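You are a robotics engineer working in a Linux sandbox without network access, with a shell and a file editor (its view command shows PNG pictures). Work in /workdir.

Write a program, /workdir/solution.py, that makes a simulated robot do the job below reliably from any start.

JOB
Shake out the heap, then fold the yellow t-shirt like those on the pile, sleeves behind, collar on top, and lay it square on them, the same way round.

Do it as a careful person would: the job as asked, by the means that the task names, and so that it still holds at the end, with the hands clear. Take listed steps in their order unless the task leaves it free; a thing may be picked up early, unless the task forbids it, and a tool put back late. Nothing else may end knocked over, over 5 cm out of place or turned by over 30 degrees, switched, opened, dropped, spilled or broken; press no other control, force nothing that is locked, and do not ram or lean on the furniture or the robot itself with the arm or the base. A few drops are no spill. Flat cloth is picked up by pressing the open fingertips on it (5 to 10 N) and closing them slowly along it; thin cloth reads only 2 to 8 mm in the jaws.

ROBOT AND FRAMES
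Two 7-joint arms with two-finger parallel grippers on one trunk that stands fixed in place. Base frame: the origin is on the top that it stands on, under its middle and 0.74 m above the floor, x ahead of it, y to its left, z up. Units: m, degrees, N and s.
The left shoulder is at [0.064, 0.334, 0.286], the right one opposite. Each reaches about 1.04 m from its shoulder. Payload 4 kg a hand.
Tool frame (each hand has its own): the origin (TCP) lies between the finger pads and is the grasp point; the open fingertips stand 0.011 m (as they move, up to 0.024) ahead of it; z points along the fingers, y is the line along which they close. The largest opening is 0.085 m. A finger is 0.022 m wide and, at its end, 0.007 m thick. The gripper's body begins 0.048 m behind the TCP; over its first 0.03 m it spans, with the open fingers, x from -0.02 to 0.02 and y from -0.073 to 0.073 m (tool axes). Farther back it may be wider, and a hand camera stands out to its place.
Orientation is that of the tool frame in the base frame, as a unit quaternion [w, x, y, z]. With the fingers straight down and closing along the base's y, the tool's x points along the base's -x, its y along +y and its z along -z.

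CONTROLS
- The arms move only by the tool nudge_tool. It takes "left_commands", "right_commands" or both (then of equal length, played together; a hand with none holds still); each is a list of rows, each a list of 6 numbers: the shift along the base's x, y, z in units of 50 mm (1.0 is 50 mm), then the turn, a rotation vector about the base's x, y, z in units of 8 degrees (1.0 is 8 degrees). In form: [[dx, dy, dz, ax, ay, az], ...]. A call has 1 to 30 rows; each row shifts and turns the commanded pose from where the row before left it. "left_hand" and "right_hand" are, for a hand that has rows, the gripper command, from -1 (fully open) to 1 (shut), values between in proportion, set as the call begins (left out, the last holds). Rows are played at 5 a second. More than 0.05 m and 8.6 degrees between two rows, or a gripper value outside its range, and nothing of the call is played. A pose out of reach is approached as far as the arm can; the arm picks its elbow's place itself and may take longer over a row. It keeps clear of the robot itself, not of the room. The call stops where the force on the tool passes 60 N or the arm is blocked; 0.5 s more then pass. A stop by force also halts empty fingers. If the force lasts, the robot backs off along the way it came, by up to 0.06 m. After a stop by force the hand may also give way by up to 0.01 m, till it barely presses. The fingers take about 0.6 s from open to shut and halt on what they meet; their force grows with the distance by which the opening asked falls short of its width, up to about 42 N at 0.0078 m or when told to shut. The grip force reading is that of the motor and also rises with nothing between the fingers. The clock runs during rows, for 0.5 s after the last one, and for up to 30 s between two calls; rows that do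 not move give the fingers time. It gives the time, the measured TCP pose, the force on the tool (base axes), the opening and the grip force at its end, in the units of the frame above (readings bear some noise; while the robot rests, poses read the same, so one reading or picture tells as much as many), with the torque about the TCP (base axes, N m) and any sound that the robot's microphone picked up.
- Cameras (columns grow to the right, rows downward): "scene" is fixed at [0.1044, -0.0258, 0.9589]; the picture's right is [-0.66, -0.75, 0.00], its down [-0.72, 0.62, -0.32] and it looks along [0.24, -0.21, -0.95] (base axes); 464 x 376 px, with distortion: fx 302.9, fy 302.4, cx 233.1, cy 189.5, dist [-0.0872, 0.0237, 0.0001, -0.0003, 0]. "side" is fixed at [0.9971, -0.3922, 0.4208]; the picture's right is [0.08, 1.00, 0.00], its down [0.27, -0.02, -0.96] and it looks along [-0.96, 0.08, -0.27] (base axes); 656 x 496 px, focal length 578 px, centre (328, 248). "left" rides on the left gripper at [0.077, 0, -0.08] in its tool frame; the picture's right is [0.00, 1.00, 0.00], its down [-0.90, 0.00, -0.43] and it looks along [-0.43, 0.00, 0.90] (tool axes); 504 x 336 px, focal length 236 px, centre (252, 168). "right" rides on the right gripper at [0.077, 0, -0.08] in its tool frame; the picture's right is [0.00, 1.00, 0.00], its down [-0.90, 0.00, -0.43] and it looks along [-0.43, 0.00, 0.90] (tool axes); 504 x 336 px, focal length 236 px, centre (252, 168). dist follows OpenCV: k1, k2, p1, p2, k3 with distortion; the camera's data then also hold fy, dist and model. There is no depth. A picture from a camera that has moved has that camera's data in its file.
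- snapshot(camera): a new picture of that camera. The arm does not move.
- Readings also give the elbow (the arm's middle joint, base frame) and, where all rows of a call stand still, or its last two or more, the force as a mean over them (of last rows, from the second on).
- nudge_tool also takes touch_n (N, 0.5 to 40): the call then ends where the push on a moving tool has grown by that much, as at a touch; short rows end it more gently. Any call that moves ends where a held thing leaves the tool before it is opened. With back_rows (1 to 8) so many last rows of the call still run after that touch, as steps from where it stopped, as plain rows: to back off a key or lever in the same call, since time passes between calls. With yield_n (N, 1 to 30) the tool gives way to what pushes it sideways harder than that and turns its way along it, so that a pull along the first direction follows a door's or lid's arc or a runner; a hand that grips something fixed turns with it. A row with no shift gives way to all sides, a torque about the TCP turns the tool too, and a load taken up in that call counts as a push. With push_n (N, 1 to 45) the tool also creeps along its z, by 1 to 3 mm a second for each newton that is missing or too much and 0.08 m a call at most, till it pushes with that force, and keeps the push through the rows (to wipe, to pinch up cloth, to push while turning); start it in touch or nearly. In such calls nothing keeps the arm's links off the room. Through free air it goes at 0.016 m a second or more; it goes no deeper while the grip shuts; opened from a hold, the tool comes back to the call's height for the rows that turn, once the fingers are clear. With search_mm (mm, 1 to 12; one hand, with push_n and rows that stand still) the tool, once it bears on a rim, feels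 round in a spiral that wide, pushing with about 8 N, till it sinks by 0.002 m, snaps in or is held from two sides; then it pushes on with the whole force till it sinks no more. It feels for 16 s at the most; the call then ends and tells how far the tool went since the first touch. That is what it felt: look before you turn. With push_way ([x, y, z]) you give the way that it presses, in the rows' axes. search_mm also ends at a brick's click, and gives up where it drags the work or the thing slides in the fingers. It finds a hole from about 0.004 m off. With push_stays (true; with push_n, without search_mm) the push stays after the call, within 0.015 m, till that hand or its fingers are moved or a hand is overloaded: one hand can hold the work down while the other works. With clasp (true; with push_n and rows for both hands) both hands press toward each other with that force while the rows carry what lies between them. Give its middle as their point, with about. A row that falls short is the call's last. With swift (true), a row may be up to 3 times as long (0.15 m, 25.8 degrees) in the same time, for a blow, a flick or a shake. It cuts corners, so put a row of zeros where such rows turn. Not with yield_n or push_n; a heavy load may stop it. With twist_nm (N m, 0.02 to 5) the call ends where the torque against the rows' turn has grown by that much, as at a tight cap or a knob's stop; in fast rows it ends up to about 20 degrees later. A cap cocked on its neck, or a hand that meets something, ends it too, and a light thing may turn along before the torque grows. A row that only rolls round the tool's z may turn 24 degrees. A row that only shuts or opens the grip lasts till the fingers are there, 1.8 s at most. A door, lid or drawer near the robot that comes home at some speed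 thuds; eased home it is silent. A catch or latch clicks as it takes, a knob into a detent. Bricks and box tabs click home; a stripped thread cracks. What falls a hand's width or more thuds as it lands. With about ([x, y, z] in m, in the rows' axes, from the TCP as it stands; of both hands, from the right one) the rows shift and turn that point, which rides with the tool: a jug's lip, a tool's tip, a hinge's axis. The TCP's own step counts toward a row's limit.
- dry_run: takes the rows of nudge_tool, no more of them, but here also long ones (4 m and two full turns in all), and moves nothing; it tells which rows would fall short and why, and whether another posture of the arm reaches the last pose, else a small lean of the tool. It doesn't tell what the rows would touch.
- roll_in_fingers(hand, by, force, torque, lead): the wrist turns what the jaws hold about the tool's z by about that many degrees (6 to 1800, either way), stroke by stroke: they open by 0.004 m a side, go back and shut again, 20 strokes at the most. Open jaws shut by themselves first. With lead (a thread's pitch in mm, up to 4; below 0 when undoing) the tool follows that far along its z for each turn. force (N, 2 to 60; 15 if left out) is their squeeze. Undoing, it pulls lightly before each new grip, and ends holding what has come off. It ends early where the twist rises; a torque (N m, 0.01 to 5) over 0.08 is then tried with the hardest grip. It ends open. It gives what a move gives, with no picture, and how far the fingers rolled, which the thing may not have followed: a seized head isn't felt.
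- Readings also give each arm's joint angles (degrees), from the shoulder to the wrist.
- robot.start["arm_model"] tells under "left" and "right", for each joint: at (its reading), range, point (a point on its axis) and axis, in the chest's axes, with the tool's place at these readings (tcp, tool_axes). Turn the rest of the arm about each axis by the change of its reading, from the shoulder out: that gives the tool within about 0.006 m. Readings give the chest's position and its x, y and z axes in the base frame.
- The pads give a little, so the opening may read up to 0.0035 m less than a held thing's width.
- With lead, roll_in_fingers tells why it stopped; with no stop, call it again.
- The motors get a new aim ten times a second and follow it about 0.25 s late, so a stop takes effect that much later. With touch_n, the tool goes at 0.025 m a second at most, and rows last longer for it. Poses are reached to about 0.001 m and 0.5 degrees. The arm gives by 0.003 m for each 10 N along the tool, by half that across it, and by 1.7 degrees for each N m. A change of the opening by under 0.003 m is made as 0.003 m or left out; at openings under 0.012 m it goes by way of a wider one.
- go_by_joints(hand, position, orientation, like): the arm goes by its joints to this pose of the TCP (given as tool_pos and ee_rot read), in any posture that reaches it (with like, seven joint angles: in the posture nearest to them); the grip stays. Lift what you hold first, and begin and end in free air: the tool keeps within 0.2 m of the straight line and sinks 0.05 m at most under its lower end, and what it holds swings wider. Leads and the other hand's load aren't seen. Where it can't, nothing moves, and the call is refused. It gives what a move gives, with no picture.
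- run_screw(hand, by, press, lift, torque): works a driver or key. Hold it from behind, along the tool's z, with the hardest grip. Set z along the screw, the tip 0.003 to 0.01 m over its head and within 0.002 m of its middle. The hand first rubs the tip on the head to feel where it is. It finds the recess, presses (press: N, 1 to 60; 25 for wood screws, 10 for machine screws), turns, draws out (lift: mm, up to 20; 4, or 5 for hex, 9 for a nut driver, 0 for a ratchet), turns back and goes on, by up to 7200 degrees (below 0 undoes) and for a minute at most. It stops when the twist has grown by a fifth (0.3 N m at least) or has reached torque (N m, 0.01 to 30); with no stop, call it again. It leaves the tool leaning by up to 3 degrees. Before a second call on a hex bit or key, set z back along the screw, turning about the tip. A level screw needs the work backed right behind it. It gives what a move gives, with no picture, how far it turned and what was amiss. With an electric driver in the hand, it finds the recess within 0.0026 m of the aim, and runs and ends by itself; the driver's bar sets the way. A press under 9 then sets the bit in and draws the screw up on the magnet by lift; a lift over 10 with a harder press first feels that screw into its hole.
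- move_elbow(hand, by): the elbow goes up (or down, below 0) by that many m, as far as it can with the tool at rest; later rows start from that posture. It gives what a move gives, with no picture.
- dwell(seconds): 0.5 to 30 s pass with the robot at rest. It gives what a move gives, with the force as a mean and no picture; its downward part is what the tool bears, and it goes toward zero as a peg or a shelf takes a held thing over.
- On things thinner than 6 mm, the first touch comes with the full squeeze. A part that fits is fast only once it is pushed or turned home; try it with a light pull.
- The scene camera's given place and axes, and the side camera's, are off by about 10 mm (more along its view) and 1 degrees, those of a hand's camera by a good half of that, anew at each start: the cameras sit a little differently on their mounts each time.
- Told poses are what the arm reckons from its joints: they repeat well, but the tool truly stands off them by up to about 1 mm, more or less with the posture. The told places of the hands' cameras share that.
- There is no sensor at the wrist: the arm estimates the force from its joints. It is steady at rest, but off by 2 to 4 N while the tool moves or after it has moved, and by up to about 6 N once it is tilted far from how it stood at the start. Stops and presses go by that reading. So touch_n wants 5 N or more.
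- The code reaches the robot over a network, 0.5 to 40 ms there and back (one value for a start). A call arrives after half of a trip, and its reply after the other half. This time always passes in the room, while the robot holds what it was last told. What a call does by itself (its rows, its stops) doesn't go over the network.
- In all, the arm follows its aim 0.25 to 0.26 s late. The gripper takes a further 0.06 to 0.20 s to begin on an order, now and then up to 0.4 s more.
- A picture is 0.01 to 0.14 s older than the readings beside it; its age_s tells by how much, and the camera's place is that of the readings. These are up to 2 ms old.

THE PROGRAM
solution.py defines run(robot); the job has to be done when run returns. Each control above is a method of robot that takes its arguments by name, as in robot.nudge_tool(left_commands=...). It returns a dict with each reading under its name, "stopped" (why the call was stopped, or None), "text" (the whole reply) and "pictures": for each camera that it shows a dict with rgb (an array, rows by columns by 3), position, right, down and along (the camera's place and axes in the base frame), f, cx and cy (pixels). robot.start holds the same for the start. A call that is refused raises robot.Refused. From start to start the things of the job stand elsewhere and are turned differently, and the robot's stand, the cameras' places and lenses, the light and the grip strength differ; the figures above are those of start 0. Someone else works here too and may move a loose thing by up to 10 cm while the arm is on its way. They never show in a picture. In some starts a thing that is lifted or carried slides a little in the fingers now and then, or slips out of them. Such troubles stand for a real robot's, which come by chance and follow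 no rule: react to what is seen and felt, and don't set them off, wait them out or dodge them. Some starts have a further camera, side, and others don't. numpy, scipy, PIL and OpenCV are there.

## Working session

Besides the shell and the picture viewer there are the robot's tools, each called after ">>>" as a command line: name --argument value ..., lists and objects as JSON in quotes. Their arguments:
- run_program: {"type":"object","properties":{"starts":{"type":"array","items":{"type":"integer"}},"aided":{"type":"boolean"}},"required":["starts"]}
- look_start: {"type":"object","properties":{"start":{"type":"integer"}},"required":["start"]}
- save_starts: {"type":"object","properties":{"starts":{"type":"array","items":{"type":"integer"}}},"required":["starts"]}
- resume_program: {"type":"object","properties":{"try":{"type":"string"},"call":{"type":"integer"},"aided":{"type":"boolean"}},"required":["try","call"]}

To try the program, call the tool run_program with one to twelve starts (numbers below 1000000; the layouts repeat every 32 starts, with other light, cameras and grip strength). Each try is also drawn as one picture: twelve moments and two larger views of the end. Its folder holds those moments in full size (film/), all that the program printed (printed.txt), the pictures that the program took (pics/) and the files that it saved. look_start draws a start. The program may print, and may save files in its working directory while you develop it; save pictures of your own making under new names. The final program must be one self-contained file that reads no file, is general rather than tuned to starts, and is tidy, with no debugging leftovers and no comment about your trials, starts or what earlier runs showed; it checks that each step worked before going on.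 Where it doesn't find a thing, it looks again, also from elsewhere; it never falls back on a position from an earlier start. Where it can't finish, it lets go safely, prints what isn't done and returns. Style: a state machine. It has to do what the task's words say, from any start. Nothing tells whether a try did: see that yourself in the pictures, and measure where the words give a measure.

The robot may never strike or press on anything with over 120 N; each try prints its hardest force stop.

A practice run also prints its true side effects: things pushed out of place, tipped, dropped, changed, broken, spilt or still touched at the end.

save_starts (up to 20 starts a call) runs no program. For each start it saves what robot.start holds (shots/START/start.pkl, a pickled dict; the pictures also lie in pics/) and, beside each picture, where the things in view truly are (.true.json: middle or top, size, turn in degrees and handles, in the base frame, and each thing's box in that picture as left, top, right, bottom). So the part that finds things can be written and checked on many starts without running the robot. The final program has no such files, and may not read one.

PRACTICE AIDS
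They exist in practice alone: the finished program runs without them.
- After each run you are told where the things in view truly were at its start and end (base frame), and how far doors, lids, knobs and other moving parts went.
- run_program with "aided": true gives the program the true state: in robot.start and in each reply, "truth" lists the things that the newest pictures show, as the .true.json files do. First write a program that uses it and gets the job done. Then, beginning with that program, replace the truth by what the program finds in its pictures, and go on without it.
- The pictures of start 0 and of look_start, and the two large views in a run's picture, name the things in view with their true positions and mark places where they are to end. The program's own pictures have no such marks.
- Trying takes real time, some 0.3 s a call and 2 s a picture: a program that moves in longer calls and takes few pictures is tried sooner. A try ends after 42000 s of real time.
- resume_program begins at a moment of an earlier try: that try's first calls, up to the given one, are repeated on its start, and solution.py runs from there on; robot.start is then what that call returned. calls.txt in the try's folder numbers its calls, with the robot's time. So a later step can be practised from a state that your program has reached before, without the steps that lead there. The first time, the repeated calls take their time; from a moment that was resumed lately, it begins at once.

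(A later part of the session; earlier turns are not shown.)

View /workdir/view/b.png

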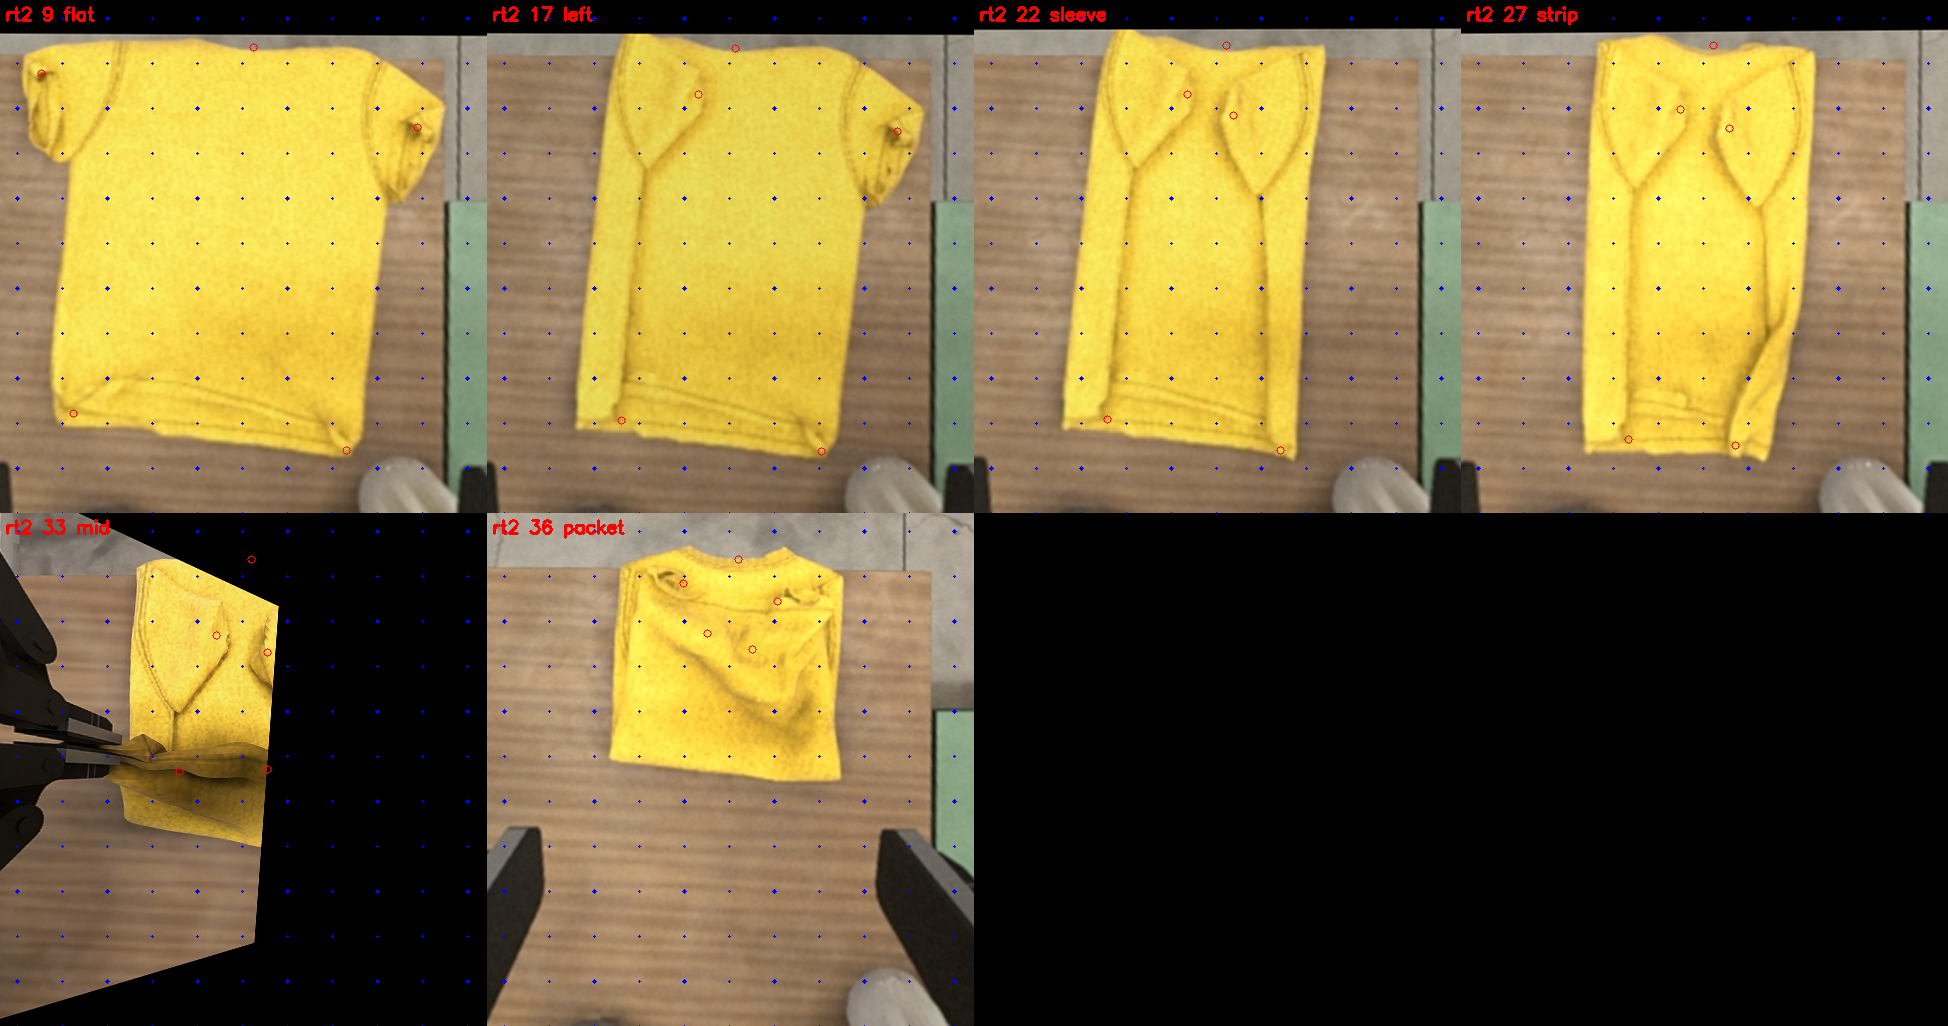

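View /workdir/view/c.png

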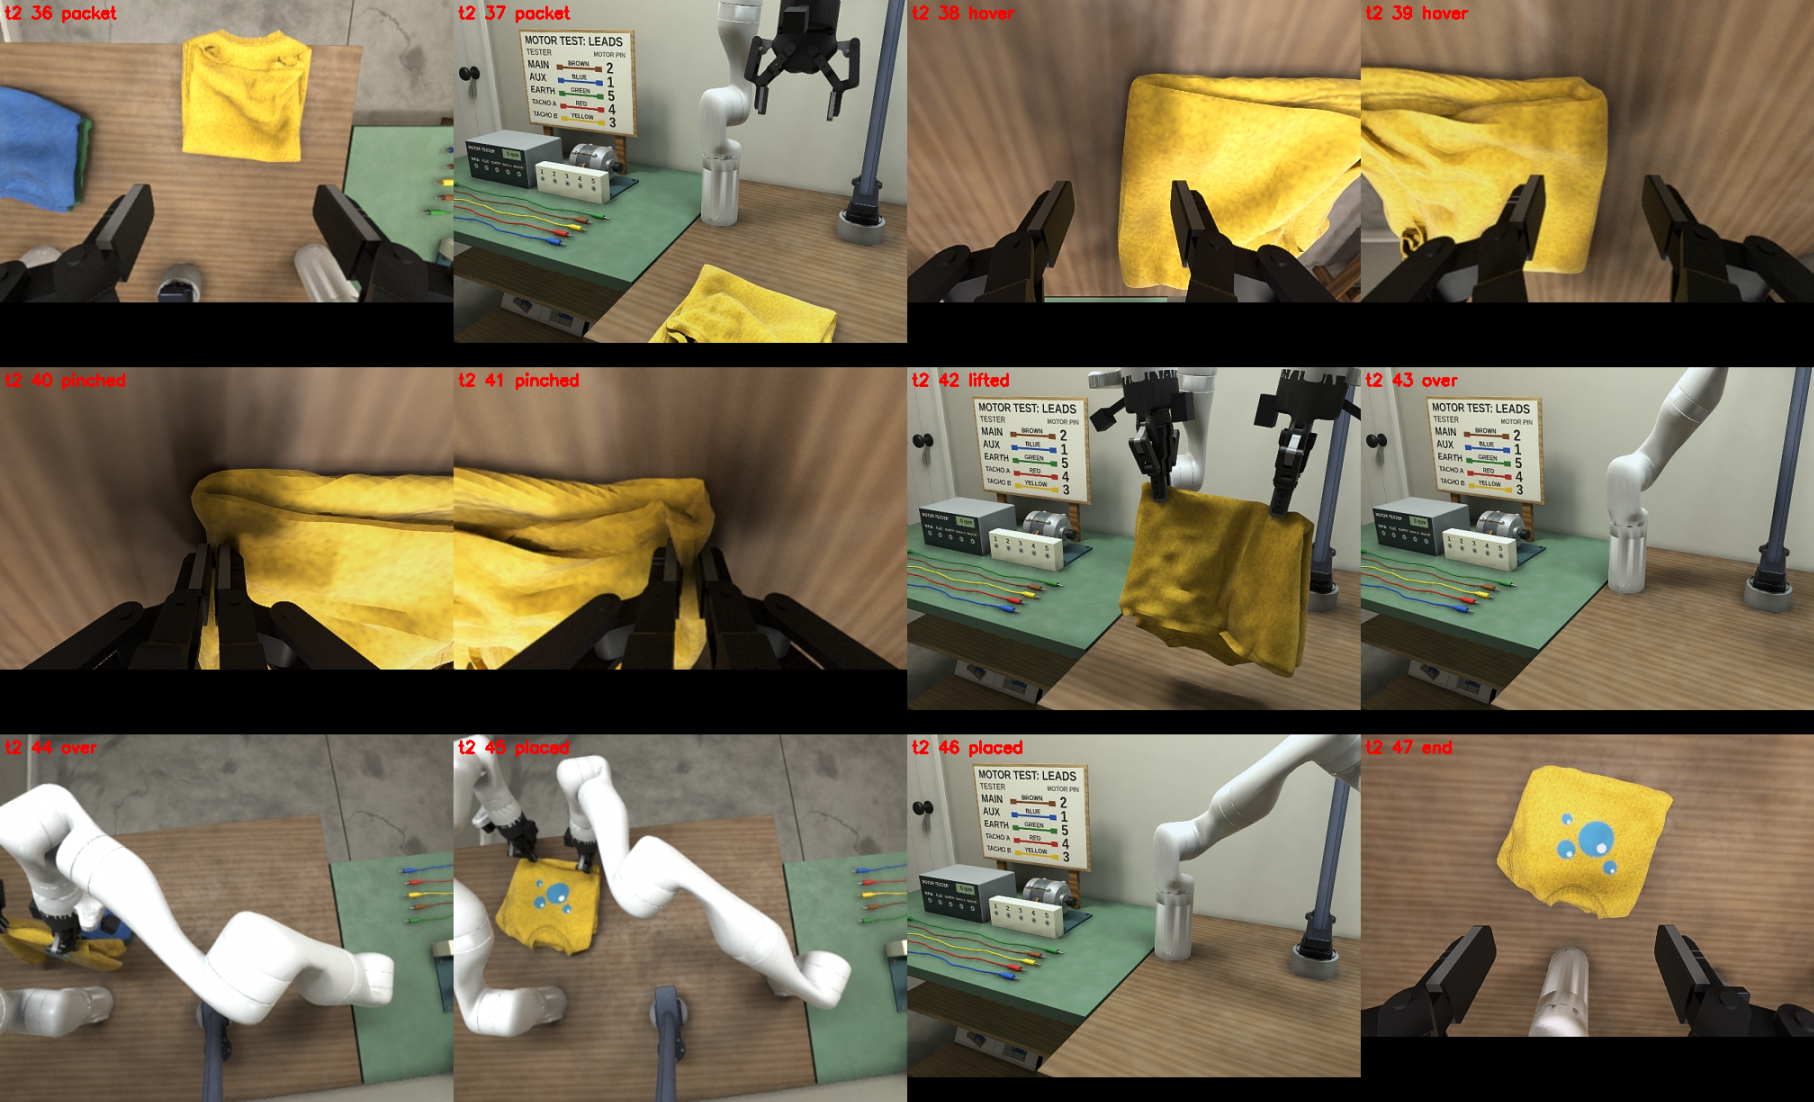

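```bash
cd /workdir; cut -c1-190 runs/009_start2/log.txt | grep -v "snap\|truth" | head -230
```

```text
STAGE 0
1 move t 60.2 real 109 stop None
      l [0.243, 0.087, 0.082] [-10.0, -20.0, 1.0] 0.0027 [2.3, -4.7, 0.0] [52, 32, 16, 118, -26, 50, -8]
      r [0.24, -0.407, 0.079] [10.0, -20.0, -1.0] 0.0048 [1.9, 2.8, -1.2] [-56, 42, -60, 132, 44, 57, -28]
3 grip t 61.8 real 159 stop None
      l [0.242, 0.087, 0.082] [-10.0, -20.0, 1.0] 0.0296 [3.0, -0.2, 0.2] [52, 32, 16, 119, -26, 50, -8]
      r [0.241, -0.407, 0.079] [10.0, -20.0, -1.0] 0.0296 [1.4, -1.8, -1.1] [-56, 43, -60, 132, 44, 57, -28]
4 clear t 63.1 real 173 stop None
      l [0.262, 0.088, 0.2] [-10.0, -20.0, 1.0] 0.0296 [2.0, 0.1, -1.1] [53, 21, 19, 107, -18, 72, -16]
      r [0.26, -0.408, 0.2] [10.0, -20.0, -1.0] 0.0296 [0.0, -1.4, -1.7] [-68, 30, -76, 119, 27, 77, -13]
STAGE 1
6 hover t 65.8 real 183 stop None
      l [0.499, 0.014, 0.084] [133.0, -0.0, 0.0] 0.0367 [0.0, 1.9, 0.0] [70, 63, 72, 85, -61, 77, -125]
      r [0.485, -0.312, 0.083] [-138.0, -0.0, 0.0] 0.0357 [0.1, 0.2, -0.8] [29, 38, 40, 109, -34, 46, -109]
7 elbow t 68.7 real 190 stop None
      l [0.499, 0.015, 0.084] [132.0, -0.0, 0.0] 0.0367 [2.1, 3.5, -1.4] [40, 44, 9, 84, -8, 52, -162]
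      r [0.485, -0.312, 0.083] [-138.0, -0.0, 0.0] 0.0357 [0.0, 0.3, -0.7] [29, 38, 40, 109, -34, 46, -108]
8 elbow t 70.0 real 194 stop None
      l [0.499, 0.015, 0.084] [132.0, -0.0, 0.0] 0.0367 [2.0, 3.4, -1.7] [41, 44, 9, 84, -8, 53, -162]
      r [0.485, -0.312, 0.083] [-138.0, -0.0, 0.0] 0.0357 [1.4, -1.4, -1.7] [17, 34, 22, 109, -19, 41, -122]
11 approach t 71.2 real 209 stop None
      l [0.5, 0.015, 0.027] [132.0, 0.0, 0.0] 0.0367 [0.3, 1.2, 0.0] [40, 49, 8, 86, -9, 45, -161]
      r [0.484, -0.312, 0.027] [-137.0, -0.0, -0.0] 0.0357 [0.2, -1.1, -0.1] [15, 41, 19, 111, -23, 32, -119]
12 press t 72.5 real 239 stop None
      l [0.5, 0.002, 0.023] [132.0, 0.0, -0.0] 0.0353 [-1.6, 1.0, 2.5] [41, 50, 8, 85, -10, 45, -162]
      r [0.485, -0.3, 0.024] [-137.0, -0.0, -0.0] 0.0363 [-1.0, -2.1, 4.8] [17, 41, 19, 111, -23, 32, -120]
13 grip t 74.6 real 297 stop None
      l [0.499, 0.0, 0.026] [132.0, 0.0, -1.0] 0.0036 [-0.9, 1.7, 7.0] [41, 50, 8, 85, -10, 45, -162]
      r [0.485, -0.298, 0.026] [-137.0, 0.0, 0.0] 0.0023 [0.3, -1.3, 6.4] [17, 41, 18, 111, -23, 32, -120]
16 move t 76.5 real 361 stop None
      l [0.514, 0.006, 0.515] [84.0, 35.0, -3.0] 0.0032 [-1.0, 0.2, -1.3] [53, 15, 8, 61, 21, 77, -130]
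      r [0.482, -0.303, 0.516] [-96.0, 35.0, -4.0] 0.0023 [2.4, 0.7, -2.8] [34, -9, 18, 86, 16, 70, -112]
18 move t 80.7 real 493 stop None
      l [0.189, 0.034, 0.038] [39.0, -33.0, 3.0] 0.0032 [2.3, -1.2, 0.9] [31, 48, -22, 109, -8, 50, -83]
      r [0.158, -0.264, 0.039] [-51.0, -33.0, 4.0] 0.0023 [1.0, -1.8, -0.6] [11, 39, 1, 140, -17, 34, -44]
21 grip t 82.6 real 545 stop None
      l [0.189, 0.034, 0.038] [39.0, -33.0, 3.0] 0.0239 [2.2, -1.2, 0.9] [31, 48, -22, 109, -8, 50, -83]
      r [0.157, -0.264, 0.039] [-51.0, -33.0, 4.0] 0.0244 [1.6, -1.0, -0.3] [11, 39, 1, 140, -17, 34, -44]
22 clear t 83.5 real 565 stop None
      l [0.163, 0.066, 0.04] [39.0, -36.0, 4.0] 0.0239 [3.9, -2.1, -0.2] [28, 48, -24, 115, -8, 47, -81]
      r [0.133, -0.284, 0.042] [-51.0, -34.0, 4.0] 0.0244 [0.9, -1.6, -1.2] [8, 40, 2, 144, -15, 32, -41]
STAGE 2
23 move t 87.2 real 594 stop None
      l [0.36, 0.3, 0.3] [0.0, 0.0, 0.0] 0.0239 [-0.2, 0.4, -1.6] [-14, 1, -20, 107, 0, 72, -6]
      r [0.3, -0.119, 0.5] [-0.0, 11.0, -0.0] 0.0853 [-0.6, -0.8, -1.0] [32, -2, -16, 74, 8, 101, -46]
edges [ 0.133 -0.104] -5.7 len 0.448 [[-0.171, 0.166], [-0.177, 0.174], [-0.175, 0.178], [-0.178, 0.176], [-0.176, 0.176], [-0.177, 0.174], [-0.178, 0.176], [-0.199, 0.197], [-0.219, 0.225],
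left 0.17122390340206242 0.23985999705724642 0.37664811251075386
26 hover t 90.2 real 605 stop None
      l [0.185, 0.06, 0.083] [-6.0, -15.0, 1.0] 0.0359 [2.4, -1.2, -0.8] [30, 32, -32, 123, 7, 39, -59]
      r [0.532, 0.091, 0.085] [-6.0, 0.0, -0.0] 0.0363 [0.7, 0.5, -2.4] [38, 56, -8, 59, 8, 66, -52]
29 approach t 91.3 real 624 stop None
      l [0.185, 0.06, 0.029] [-6.0, -15.0, 1.0] 0.0359 [2.4, -0.1, 0.2] [34, 40, -27, 125, 10, 29, -61]
      r [0.532, 0.091, 0.027] [-6.0, -0.0, 0.0] 0.0363 [1.5, 1.2, -0.1] [38, 60, -8, 61, 8, 60, -52]
30 press t 92.4 real 656 stop None
      l [0.183, 0.06, 0.026] [-6.0, -15.0, 1.0] 0.0363 [1.5, -0.5, 7.3] [34, 40, -27, 126, 11, 28, -61]
      r [0.532, 0.092, 0.026] [-6.0, -0.0, -0.0] 0.0367 [-0.4, -0.1, 6.5] [38, 60, -8, 61, 8, 60, -52]
31 grip t 93.5 real 692 stop None
      l [0.183, 0.059, 0.027] [-6.0, -15.0, 1.0] 0.0021 [0.5, -1.6, 7.7] [34, 40, -27, 125, 11, 28, -61]
      r [0.533, 0.092, 0.028] [-6.0, 0.0, -0.0] 0.0021 [-0.5, -1.1, 7.4] [38, 60, -8, 61, 8, 60, -52]
34 move t 96.5 real 788 stop None
      l [0.174, -0.035, 0.032] [-6.0, -12.0, 36.0] 0.0021 [0.8, -1.3, -0.5] [65, 60, -14, 78, 10, 82, -76]
      r [0.507, -0.137, 0.028] [-5.0, 3.0, 35.0] 0.0021 [1.7, 1.0, -2.1] [-25, 57, -42, 109, -1, 19, -4]
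37 grip t 97.4 real 817 stop None
      l [0.174, -0.035, 0.033] [-6.0, -12.0, 36.0] 0.0239 [0.5, -0.5, 1.6] [65, 60, -14, 78, 10, 82, -76]
      r [0.507, -0.137, 0.029] [-5.0, 3.0, 35.0] 0.0244 [1.9, 0.5, -1.1] [-26, 57, -43, 109, -1, 19, -4]
38 clear t 98.7 real 848 stop None
      l [0.171, -0.066, 0.139] [-6.0, -11.0, 36.0] 0.0239 [0.3, -2.2, -0.1] [66, 53, -15, 68, 8, 97, -76]
      r [0.505, -0.167, 0.14] [-6.0, 4.0, 35.0] 0.0239 [2.2, -0.8, -3.7] [-34, 44, -50, 107, -4, 33, -7]
STAGE 3
39 move t 102.0 real 866 stop None
      l [0.36, 0.3, 0.299] [0.0, -0.0, 0.0] 0.0239 [0.0, 2.2, -1.6] [12, 0, 7, 108, 0, 72, -6]
      r [0.301, -0.12, 0.5] [-0.0, 11.0, -0.0] 0.0853 [0.4, -1.3, -1.9] [-38, -7, -72, 73, -1, 100, -35]
40 elbow t 102.8 real 868 stop None
      l [0.36, 0.3, 0.299] [0.0, -0.0, 0.0] 0.0239 [0.1, 2.3, -1.6] [12, 0, 7, 108, 0, 72, -6]
      r [0.301, -0.12, 0.5] [-0.0, 11.0, -0.0] 0.0853 [0.4, -1.3, -1.8] [-38, -7, -72, 73, -1, 100, -35]
edges [ 0.129 -0.12 ] -6.6 len 0.45 [[-0.142, 0.144], [-0.148, 0.147], [-0.147, 0.149], [-0.149, 0.148], [-0.148, 0.148], [-0.149, 0.147], [-0.149, 0.15], [-0.17, 0.15], [-0.19, 0.149], [-0.
right 0.22521405087391516 0.3732053296400542 [ 0.13326261 -0.09197061] -7.008788666276654
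43 hover t 104.8 real 875 stop None
      l [0.36, 0.3, 0.299] [0.0, 0.0, 0.0] 0.0239 [0.1, 2.4, -1.9] [12, 0, 7, 108, 0, 72, -6]
      r [0.476, -0.356, 0.083] [-7.0, -0.0, 0.0] 0.0357 [0.5, -0.9, -2.1] [-30, 39, -39, 109, 34, 45, -35]
44 elbow t 106.7 real 881 stop None
      l [0.36, 0.3, 0.299] [0.0, -0.0, 0.0] 0.0239 [0.0, 2.4, -2.0] [12, 0, 7, 108, 0, 72, -6]
      r [0.476, -0.356, 0.084] [-7.0, 0.0, -0.0] 0.0357 [0.2, -0.1, -1.1] [-6, 32, -4, 110, 4, 38, -6]
46 approach t 107.6 real 895 stop None
      l [0.36, 0.3, 0.299] [0.0, 0.0, 0.0] 0.0239 [0.1, 2.4, -1.9] [12, 0, 7, 108, 0, 72, -6]
      r [0.477, -0.356, 0.027] [-7.0, -0.0, 0.0] 0.0357 [0.3, 0.5, 0.6] [-6, 39, -3, 112, 4, 29, -7]
47 press t 108.8 real 928 stop None
      l [0.36, 0.3, 0.299] [0.0, -0.0, 0.0] 0.0239 [0.1, 2.4, -1.9] [12, 0, 7, 108, 0, 72, -6]
      r [0.477, -0.356, 0.026] [-7.0, 0.0, 0.0] 0.0359 [0.2, 0.9, 7.2] [-6, 40, -3, 112, 4, 29, -7]
48 grip t 109.9 real 960 stop None
      l [0.36, 0.3, 0.299] [0.0, -0.0, 0.0] 0.0239 [0.1, 2.4, -1.9] [12, 0, 7, 108, 0, 72, -6]
      r [0.479, -0.355, 0.028] [-7.0, 0.0, -0.0] 0.0036 [0.9, 0.6, 6.9] [-6, 39, -3, 112, 4, 29, -7]
50 move t 112.6 real 1043 stop None
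      l [0.36, 0.3, 0.299] [0.0, -0.0, 0.0] 0.0239 [0.0, 2.8, -1.5] [12, 0, 7, 108, 0, 72, -6]
      r [0.499, -0.159, 0.039] [-7.0, -5.0, -34.0] 0.0036 [0.3, -1.5, 0.4] [44, 57, 15, 78, 14, 70, -49]
52 grip t 113.7 real 1073 stop None
      l [0.36, 0.3, 0.299] [0.0, -0.0, 0.0] 0.0239 [0.0, 2.7, -1.5] [12, 0, 7, 108, 0, 72, -6]
      r [0.499, -0.159, 0.04] [-7.0, -5.0, -34.0] 0.0244 [0.3, -1.5, 0.5] [44, 57, 15, 78, 14, 70, -49]
53 clear t 115.0 real 1084 stop None
      l [0.36, 0.3, 0.299] [0.0, -0.0, 0.0] 0.0239 [0.0, 2.7, -1.5] [12, 0, 7, 108, 0, 72, -6]
      r [0.505, -0.127, 0.141] [-7.0, -4.0, -35.0] 0.0244 [-0.6, -0.5, -0.4] [46, 52, 15, 69, 14, 85, -46]
54 move t 117.5 real 1090 stop None
      l [0.36, 0.301, 0.3] [0.0, -0.0, 0.0] 0.0239 [0.4, 1.0, -0.6] [12, 0, 6, 108, 0, 72, -5]
      r [0.301, -0.12, 0.499] [0.0, 11.0, -0.0] 0.0848 [1.0, -1.1, -1.8] [58, -3, 8, 75, 9, 100, -48]
edges [ 0.13  -0.106] -4.1 len 0.451 [[-0.132, 0.129], [-0.131, 0.132], [-0.128, 0.129], [-0.129, 0.128], [-0.126, 0.127], [-0.125, 0.125], [-0.124, 0.12], [-0.126, 0.119], [-0.128, 0.12], [
corner -0.111683539627656 0.0025808676060875 [ 0.12  -0.221  0.006]
57 hover t 120.5 real 1101 stop None
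      l [0.36, 0.301, 0.3] [0.0, -0.0, 0.0] 0.0239 [0.0, 0.9, -0.8] [12, 0, 6, 108, 0, 72, -5]
      r [0.154, -0.236, 0.083] [-7.0, -27.0, 3.0] 0.0363 [1.4, -1.5, -1.7] [38, 27, 26, 143, -30, 43, 8]
59 approach t 121.4 real 1113 stop None
      l [0.36, 0.301, 0.3] [0.0, 0.0, 0.0] 0.0239 [-0.1, 1.0, -0.8] [12, 0, 6, 108, 0, 72, -5]
      r [0.154, -0.236, 0.03] [-7.0, -27.0, 3.0] 0.0363 [-0.7, -1.4, 2.3] [31, 38, 18, 145, -42, 32, 20]
60 press t 122.5 real 1139 stop None
      l [0.36, 0.301, 0.3] [0.0, -0.0, 0.0] 0.0239 [-0.1, 1.0, -0.7] [12, 0, 6, 108, 0, 72, -5]
      r [0.154, -0.235, 0.029] [-7.0, -27.0, 3.0] 0.0367 [1.6, -1.4, 6.2] [31, 38, 17, 145, -42, 31, 21]
61 grip t 123.7 real 1169 stop None
      l [0.36, 0.301, 0.3] [0.0, -0.0, 0.0] 0.0239 [-0.1, 1.1, -0.9] [12, 0, 6, 108, 0, 72, -5]
      r [0.153, -0.235, 0.03] [-7.0, -27.0, 4.0] 0.0044 [0.5, -0.5, 6.7] [30, 38, 17, 145, -42, 31, 21]
63 move t 127.1 real 1276 stop None
      l [0.36, 0.301, 0.3] [0.0, 0.0, 0.0] 0.0239 [0.2, 1.5, -0.9] [12, 0, 6, 108, 0, 72, -5]
      r [0.162, -0.176, 0.03] [-7.0, -31.0, -32.0] 0.004 [0.5, -2.4, 1.4] [25, 59, -38, 115, 24, 64, -88]
65 grip t 128.3 real 1314 stop None
      l [0.36, 0.301, 0.3] [0.0, -0.0, 0.0] 0.0239 [0.2, 1.4, -0.9] [12, 0, 6, 108, 0, 72, -5]
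      r [0.163, -0.176, 0.031] [-7.0, -31.0, -32.0] 0.0239 [0.3, -1.9, 1.6] [25, 58, -38, 115, 24, 64, -88]
66 clear t 129.7 real 1345 stop None
      l [0.36, 0.301, 0.3] [0.0, -0.0, 0.0] 0.0239 [0.0, 1.5, -1.0] [12, 0, 6, 108, 0, 72, -5]
      r [0.165, -0.145, 0.137] [-7.0, -31.0, -31.0] 0.0239 [0.8, -2.7, -1.9] [23, 47, -46, 109, 14, 79, -86]
STAGE 4
67 move t 131.4 real 1350 stop None
      l [0.359, 0.3, 0.3] [0.0, 0.0, 0.0] 0.0239 [1.1, 0.6, -2.6] [11, 0, 6, 108, 0, 72, -6]
      r [0.3, -0.121, 0.5] [0.0, 11.0, -0.0] 0.0853 [0.5, -1.2, -2.2] [-8, -2, -52, 73, 6, 101, -43]
68 elbow t 132.2 real 1352 stop None
      l [0.359, 0.3, 0.3] [0.0, -0.0, 0.0] 0.0239 [1.2, 0.6, -2.4] [11, 0, 6, 108, 0, 72, -6]
      r [0.3, -0.121, 0.5] [0.0, 11.0, -0.0] 0.0853 [0.2, -0.8, -2.3] [-8, -3, -52, 74, 6, 100, -43]
edges [ 0.117 -0.121] -4.4 len 0.459 [[-0.101, 0.108], [-0.105, 0.111], [-0.113, 0.112], [-0.114, 0.117], [-0.123, 0.118], [-0.123, 0.119], [-0.122, 0.121], [-0.121, 0.122], [-0.12, 0.125], 
71 hover t 134.9 real 1362 stop None
      l [0.13, -0.029, 0.087] [-95.0, -2.0, -18.0] 0.0399 [1.3, 1.2, -1.0] [61, 24, -15, 136, -5, 4, 25]
      r [0.117, -0.193, 0.086] [-95.0, -1.0, -18.0] 0.0403 [0.7, -1.9, 0.3] [-55, -48, -96, 141, -42, 57, -102]
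72 elbow t 138.3 real 1372 stop None
      l [0.13, -0.028, 0.087] [-95.0, -2.0, -18.0] 0.0399 [1.6, 1.5, -1.0] [61, 24, -15, 136, -5, 4, 25]
      r [0.117, -0.193, 0.086] [-94.0, -1.0, -18.0] 0.0403 [-0.3, 0.8, -0.4] [-107, -20, -175, 142, 6, 35, -168]
75 approach t 140.1 real 1404 stop None
      l [0.13, -0.03, 0.033] [-94.0, -1.0, -18.0] 0.0399 [1.1, 1.0, 0.3] [63, 34, -13, 138, -4, -9, 26]
      r [0.118, -0.194, 0.034] [-95.0, -2.0, -18.0] 0.0403 [-0.2, -0.6, -0.5] [-102, -32, -167, 145, -2, 21, -158]
76 press t 141.2 real 1433 stop None
      l [0.13, -0.032, 0.028] [-94.0, -1.0, -18.0] 0.0399 [0.8, 0.4, 1.7] [64, 35, -13, 138, -4, -10, 26]
      r [0.118, -0.195, 0.029] [-94.0, -1.0, -18.0] 0.0407 [0.3, 1.3, 5.7] [-102, -34, -167, 145, -3, 19, -158]
77 grip t 142.7 real 1480 stop None
      l [0.131, -0.032, 0.029] [-94.0, -1.0, -18.0] 0.0036 [0.6, 2.8, 6.4] [64, 35, -12, 138, -5, -10, 26]
      r [0.118, -0.195, 0.029] [-95.0, -1.0, -18.0] 0.0021 [1.7, -0.6, 6.2] [-96, -34, -159, 145, -15, 20, -144]
80 move t 145.2 real 1558 stop None
      l [0.341, -0.051, 0.131] [-94.0, -1.0, -5.0] 0.0032 [0.2, 3.4, 0.1] [43, 32, -13, 99, 5, 46, 38]
      r [0.329, -0.215, 0.13] [-94.0, -1.0, -5.0] 0.0021 [1.0, 0.4, -1.0] [-125, -20, -140, 126, -12, 42, -101]
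83 move t 147.1 real 1620 stop None
      l [0.535, -0.067, 0.058] [-94.0, -15.0, 1.0] 0.0032 [0.1, 0.4, 1.4] [32, 67, -13, 41, 3, 85, 56]
      r [0.521, -0.232, 0.058] [-94.0, -15.0, 1.0] 0.0021 [-1.5, -0.9, -2.2] [-153, -53, -144, 83, -31, 70, -78]
85 grip t 148.8 real 1664 stop None
      l [0.535, -0.067, 0.058] [-94.0, -15.0, 1.0] 0.0244 [1.7, 2.2, 0.1] [32, 67, -12, 41, 3, 85, 55]
      r [0.522, -0.233, 0.058] [-94.0, -15.0, 1.0] 0.0239 [-0.7, -0.7, -2.5] [-153, -53, -144, 83, -31, 70, -77]
86 clear t 150.3 real 1693 stop None
      l [0.563, -0.069, 0.164] [-94.0, -0.0, 0.0] 0.0244 [-0.4, 1.5, -2.2] [35, 53, -10, 49, 8, 78, 52]
      r [0.55, -0.234, 0.165] [-95.0, 0.0, 0.0] 0.0239 [0.4, -1.6, -1.6] [-146, -39, -138, 87, -28, 65, -80]
STAGE 5
87 move t 153.1 real 1701 stop None
      l [0.36, 0.299, 0.3] [0.0, 0.0, -0.0] 0.0244 [-0.6, 2.1, -1.2] [17, 0, 12, 108, 0, 72, -6]
      r [0.401, -0.11, 0.359] [-0.0, 11.0, -0.0] 0.0848 [0.4, 0.0, -0.5] [-122, -8, -153, 91, 3, 73, -32]
88 elbow t 153.9 real 1703 stop None
      l [0.36, 0.299, 0.299] [0.0, 0.0, -0.0] 0.0244 [-0.5, 2.1, -1.3] [17, 0, 12, 108, 0, 72, -6]
      r [0.401, -0.11, 0.359] [-0.0, 11.0, -0.0] 0.0848 [0.4, 0.0, -0.4] [-122, -8, -153, 91, 3, 73, -32]
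rect [ 0.4516134  -0.14604567] -0.5672683715820312 [-0.12705318 -0.12669711] [0.12580606 0.12584568]
91 hover t 158.2 real 1716 stop None
      l [0.337, -0.064, 0.095] [89.0, -0.0, -8.0] 0.0552 [1.6, 1.2, -1.3] [79, 39, 42, 105, -45, 47, -102]
      r [0.336, -0.226, 0.094] [-91.0, 0.0, 8.0] 0.0548 [-0.1, -1.1, -2.3] [-131, -28, -126, 133, -50, 41, -47]
92 elbow t 160.0 real 1722 stop None
      l [0.338, -0.063, 0.094] [89.0, -0.0, -8.0] 0.0552 [1.1, 1.6, -0.5] [57, 34, 9, 104, -17, 37, -126]
      r [0.336, -0.226, 0.094] [-91.0, 0.0, 8.0] 0.0548 [-0.5, -1.2, -2.2] [-131, -28, -126, 133, -50, 41, -47]
93 elbow t 162.2 real 1728 stop None
      l [0.337, -0.063, 0.094] [89.0, -0.0, -8.0] 0.0552 [1.0, 1.6, -0.4] [57, 34, 9, 104, -17, 37, -126]
      r [0.336, -0.226, 0.094] [-91.0, 0.0, 8.0] 0.0548 [1.4, -1.3, -1.7] [-163, -20, -168, 134, -26, 28, -73]
96 approach t 163.2 real 1743 stop None
      l [0.338, -0.064, 0.038] [90.0, 0.0, -8.0] 0.0552 [-1.1, 1.6, -1.2] [56, 40, 7, 106, -19, 29, -124]
      r [0.336, -0.227, 0.038] [-90.0, -0.0, 8.0] 0.0548 [0.3, 0.4, -0.6] [-165, -30, -170, 136, -45, 18, -54]
97 press t 164.3 real 1774 stop None
      l [0.338, -0.065, 0.029] [90.0, 0.0, -8.0] 0.0552 [2.1, 2.8, 1.1] [56, 42, 7, 106, -20, 28, -124]
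      r [0.336, -0.226, 0.031] [-90.0, -0.0, 8.0] 0.0552 [0.4, -0.4, -0.9] [-166, -31, -172, 137, -47, 16, -52]
98 grip t 169.8 real 1975 stop None
      l [0.338, -0.068, 0.032] [90.0, 1.0, -8.0] 0.0036 [1.9, -1.3, 7.5] [56, 41, 7, 106, -20, 28, -124]
      r [0.337, -0.225, 0.032] [-90.0, 0.0, 8.0] 0.0088 [0.9, -1.1, 7.6] [-166, -31, -172, 137, -47, 16, -52]
101 move t 172.8 real 2067 stop None
      l [0.426, -0.063, 0.339] [90.0, -1.0, -8.0] 0.0036 [2.2, 1.2, -1.1] [51, 28, 14, 65, -13, 84, -128]
      r [0.424, -0.229, 0.341] [-91.0, -0.0, 8.0] 0.0084 [0.3, -0.6, -3.7] [-139, -12, -136, 91, -16, 82, -86]
103 move t 176.7 real 2183 stop None
      l [0.246, 0.406, 0.322] [72.0, -26.0, 0.0] 0.0032 [1.8, 0.6, -0.8] [10, 4, 26, 106, 5, 96, -56]
      r [0.195, 0.251, 0.322] [-108.0, -21.0, 16.0] 0.0084 [-0.3, -0.3, -2.4] [-103, -38, -146, 59, -47, 91, -156]
106 move t 180.9 real 2325 stop None
      l [0.471, 0.334, 0.08] [72.0, -21.0, -2.0] 0.0032 [0.7, -0.3, -1.6] [10, 46, 19, 89, -14, 69, -58]
      r [0.421, 0.178, 0.08] [-108.0, -16.0, 14.0] 0.0084 [0.4, -0.3, -0.9] [-123, -60, -144, 62, -53, 78, -125]
109 grip t 182.1 real 2364 stop None
      l [0.471, 0.334, 0.08] [72.0, -21.0, -2.0] 0.0353 [0.9, -0.3, -1.6] [10, 46, 19, 89, -14, 70, -58]
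      r [0.421, 0.178, 0.08] [-108.0, -17.0, 14.0] 0.0357 [0.5, -0.4, -0.9] [-123, -60, -144, 62, -53, 78, -125]
110 clear t 183.6 real 2395 stop None
      l [0.506, 0.322, 0.183] [72.0, -12.0, -5.0] 0.0353 [1.3, 0.5, 0.7] [10, 34, 20, 86, -14, 75, -59]
      r [0.456, 0.168, 0.183] [-108.0, -7.0, 11.0] 0.0357 [0.7, -0.7, -1.9] [-120, -53, -138, 56, -45, 83, -132]
111 move t 186.8 real 2402 stop None
      l [0.314, 0.29, 0.36] [0.0, 11.0, 0.0] 0.0853 [0.3, 0.0, -3.3] [20, -16, 6, 111, 5, 75, -16]
      r [0.5, -0.199, 0.25] [-30.0, 0.0, 0.0] 0.0357 [1.5, -2.2, -1.3] [-143, -26, -144, 87, -16, 71, -29]
```

```bash
cd /workdir; cut -c1-170 runs/006_start2/log.txt | grep -v "^      [lr] " | head -120; grep -n "def " dev/exp4.py | head -40
```

```text
1 move t 3.1 real 12 stop None
2 snap right heap
      truth [[0.337, -0.232, 0.002], [0.307, -0.188, 0.002], [0.315, -0.054, 0.001], [0.388, -0.178, 0.005]] [0.331, -0.13, 0.058] 0.16 0.119
3 move t 4.8 real 45 stop None
4 move t 6.0 real 106 stop None
5 move t 11.6 real 365 stop None
6 snap side hang0
      truth [[0.531, -0.355, 0.141], [0.501, -0.316, 0.165], [0.444, -0.269, 0.349], [0.548, -0.294, 0.263]] [0.474, -0.257, 0.434] 0.1 0.526
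7 snap right hang
      truth [[0.531, -0.354, 0.141], [0.5, -0.316, 0.165], [0.444, -0.269, 0.349], [0.548, -0.294, 0.263]] [0.474, -0.257, 0.434] 0.11 0.526
8 move t 14.6 real 492 stop None
9 snap right tail
      truth [[0.441, -0.243, 0.014], [0.394, -0.181, 0.003], [0.24, 0.017, 0.001], [0.4, -0.101, 0.007]] [0.24, 0.058, 0.064] 0.24 0.165
tip [ 0.43451282 -0.23502564] [-0.73353135  0.67965562]
10 move t 15.7 real 534 stop None
11 move t 17.1 real 578 stop None
12 move t 18.0 real 606 stop None
13 snap right tail
      truth [[0.441, -0.242, 0.014], [0.393, -0.179, 0.003], [0.242, 0.017, 0.001], [0.402, -0.097, 0.008]] [0.244, 0.085, 0.002] 0.29 0.073
tip [ 0.43525   -0.2340625] [-0.72240504  0.69147014]
14 move t 20.5 real 634 stop None
15 grip t 21.6 real 669 stop None
16 grip t 24.9 real 838 stop None
17 move t 27.7 real 1005 stop None
18 snap side hang1
      truth [[0.49, -0.297, 0.685], [0.551, -0.332, 0.368], [0.5, -0.274, 0.128], [0.525, -0.277, 0.324]] [0.52, -0.217, 0.199] 0.08 0.685
19 snap right hang
      truth [[0.49, -0.297, 0.685], [0.552, -0.332, 0.369], [0.501, -0.274, 0.128], [0.526, -0.277, 0.324]] [0.52, -0.217, 0.199] 0.09 0.685
20 move t 30.4 real 1148 stop None
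21 snap right tail
      truth [[0.276, -0.018, 0.313], [0.343, -0.012, 0.053], [0.404, -0.163, 0.005], [0.307, -0.032, 0.045]] [0.4, -0.044, 0.002] 0.18 0.313
tip [ 0.40717241 -0.15248276] [-0.75227498  0.65884927]
22 move t 31.7 real 1232 stop None
23 move t 33.1 real 1313 stop None
24 move t 34.1 real 1346 stop None
25 snap right tail
      truth [[0.258, -0.001, 0.049], [0.319, 0.0, 0.051], [0.404, -0.161, 0.005], [0.287, -0.026, 0.037]] [0.4, -0.044, 0.002] 0.24 0.083
tip [ 0.40813333 -0.14953333] [-0.78164843  0.62371927]
26 move t 36.6 real 1420 stop None
27 grip t 37.7 real 1455 stop None
28 grip t 39.4 real 1536 stop None
29 move t 43.0 real 1710 stop None
30 snap side hang2
      truth [[0.439, -0.286, 0.105], [0.405, -0.243, 0.282], [0.491, -0.302, 0.673], [0.485, -0.36, 0.146]] [0.566, -0.314, 0.396] 0.09 0.678
31 snap right hang
      truth [[0.437, -0.286, 0.106], [0.403, -0.243, 0.283], [0.49, -0.301, 0.673], [0.485, -0.357, 0.145]] [0.566, -0.312, 0.396] 0.09 0.678
32 move t 45.5 real 1800 stop None
33 snap right tail
      truth [[0.38, -0.167, 0.01], [0.284, -0.02, 0.004], [0.275, -0.015, 0.303], [0.335, -0.225, 0.004]] [0.312, -0.006, 0.048] 0.18 0.314
tip [ 0.33832432 -0.22535135] [-0.46377771  0.8859516 ]
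34 move t 48.3 real 1908 stop None
35 grip t 49.5 real 1958 stop None
36 grip t 52.4 real 2139 stop None
37 move t 54.9 real 2252 stop None
38 snap side stretch
      truth [[0.554, -0.311, 0.071], [0.577, 0.008, 0.091], [0.581, 0.075, 0.444], [0.556, -0.384, 0.43]] [0.589, -0.168, 0.344] 0.17 0.454
39 move t 55.7 real 2288 stop None
40 snap side stretch
      truth [[0.561, -0.296, 0.08], [0.565, 0.022, 0.1], [0.581, 0.099, 0.444], [0.555, -0.383, 0.43]] [0.581, -0.156, 0.357] 0.17 0.454
41 move t 56.4 real 2330 stop None
42 snap side stretch
      truth [[0.557, -0.282, 0.089], [0.535, 0.031, 0.106], [0.58, 0.121, 0.444], [0.555, -0.38, 0.431]] [0.593, -0.144, 0.377] 0.19 0.454
43 move t 57.1 real 2371 stop None
44 snap side stretch
      truth [[0.562, -0.268, 0.097], [0.555, 0.042, 0.114], [0.58, 0.143, 0.443], [0.556, -0.376, 0.431]] [0.602, -0.133, 0.397] 0.2 0.454
45 snap scene stretch
      truth [[0.562, -0.267, 0.097], [0.554, 0.043, 0.114], [0.58, 0.143, 0.443], [0.556, -0.376, 0.431]] [0.603, -0.133, 0.399] 0.2 0.454
46 move t 60.7 real 2536 stop None
47 snap side laid
      truth [[0.354, -0.273, 0.002], [0.375, 0.049, 0.007], [0.612, 0.142, 0.086], [0.586, -0.375, 0.07]] [0.636, -0.133, 0.044] 0.59 0.097
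48 snap scene laid
      truth [[0.354, -0.273, 0.002], [0.375, 0.049, 0.007], [0.612, 0.142, 0.086], [0.586, -0.375, 0.07]] [0.635, -0.132, 0.043] 0.58 0.097
49 snap left laid
      truth [[0.354, -0.273, 0.002], [0.375, 0.049, 0.007], [0.612, 0.142, 0.086], [0.586, -0.375, 0.07]] [0.634, -0.132, 0.041] 0.58 0.097
50 snap right laid
      truth [[0.354, -0.273, 0.002], [0.375, 0.049, 0.007], [0.612, 0.142, 0.086], [0.586, -0.375, 0.07]] [0.634, -0.132, 0.038] 0.58 0.097
1:def unit(deg): return np.array([np.cos(np.radians(deg)),np.sin(np.radians(deg))])
2:def head(v): return np.degrees(np.arctan2(v[1],v[0]))
4:    def __init__(s,o,phi): s.o=np.array(o,float); s.phi=phi; s.ev=unit(phi); s.eu=unit(phi-90)
5:    def xy(s,u,v): return s.o+u*s.eu+v*s.ev
6:    def uv(s,p): d=np.array(p)[...,:2]-s.o; return np.stack([d@s.eu,d@s.ev],-1)
7:    def P(s,u,v,z,yaw,tu=0,tv=0): return P(*s.xy(u,v),z,s.phi+yaw,*(tu*s.eu+tv*s.ev))
9:def pinch(b,poses,w=0.04,via={},lift=0.06):
15:def corners(b,tag):
17:def store(b,n):
19:def s_side(b):
26:def s_drape(b):
27:    def both(ur,zr,ul,zl,t,tl=None): return F.P(ur,0.01,zr,-180,t,-5),F.P(ul,0.375,zl,-180,t if tl is None else tl,0)
38:def release(b,d,w=0.03,up=0.1):
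41:def look(b,tag):
45:def s_far(b):
58:def s_half(b):
68:def s_carry(b):
88:def run(robot):
```

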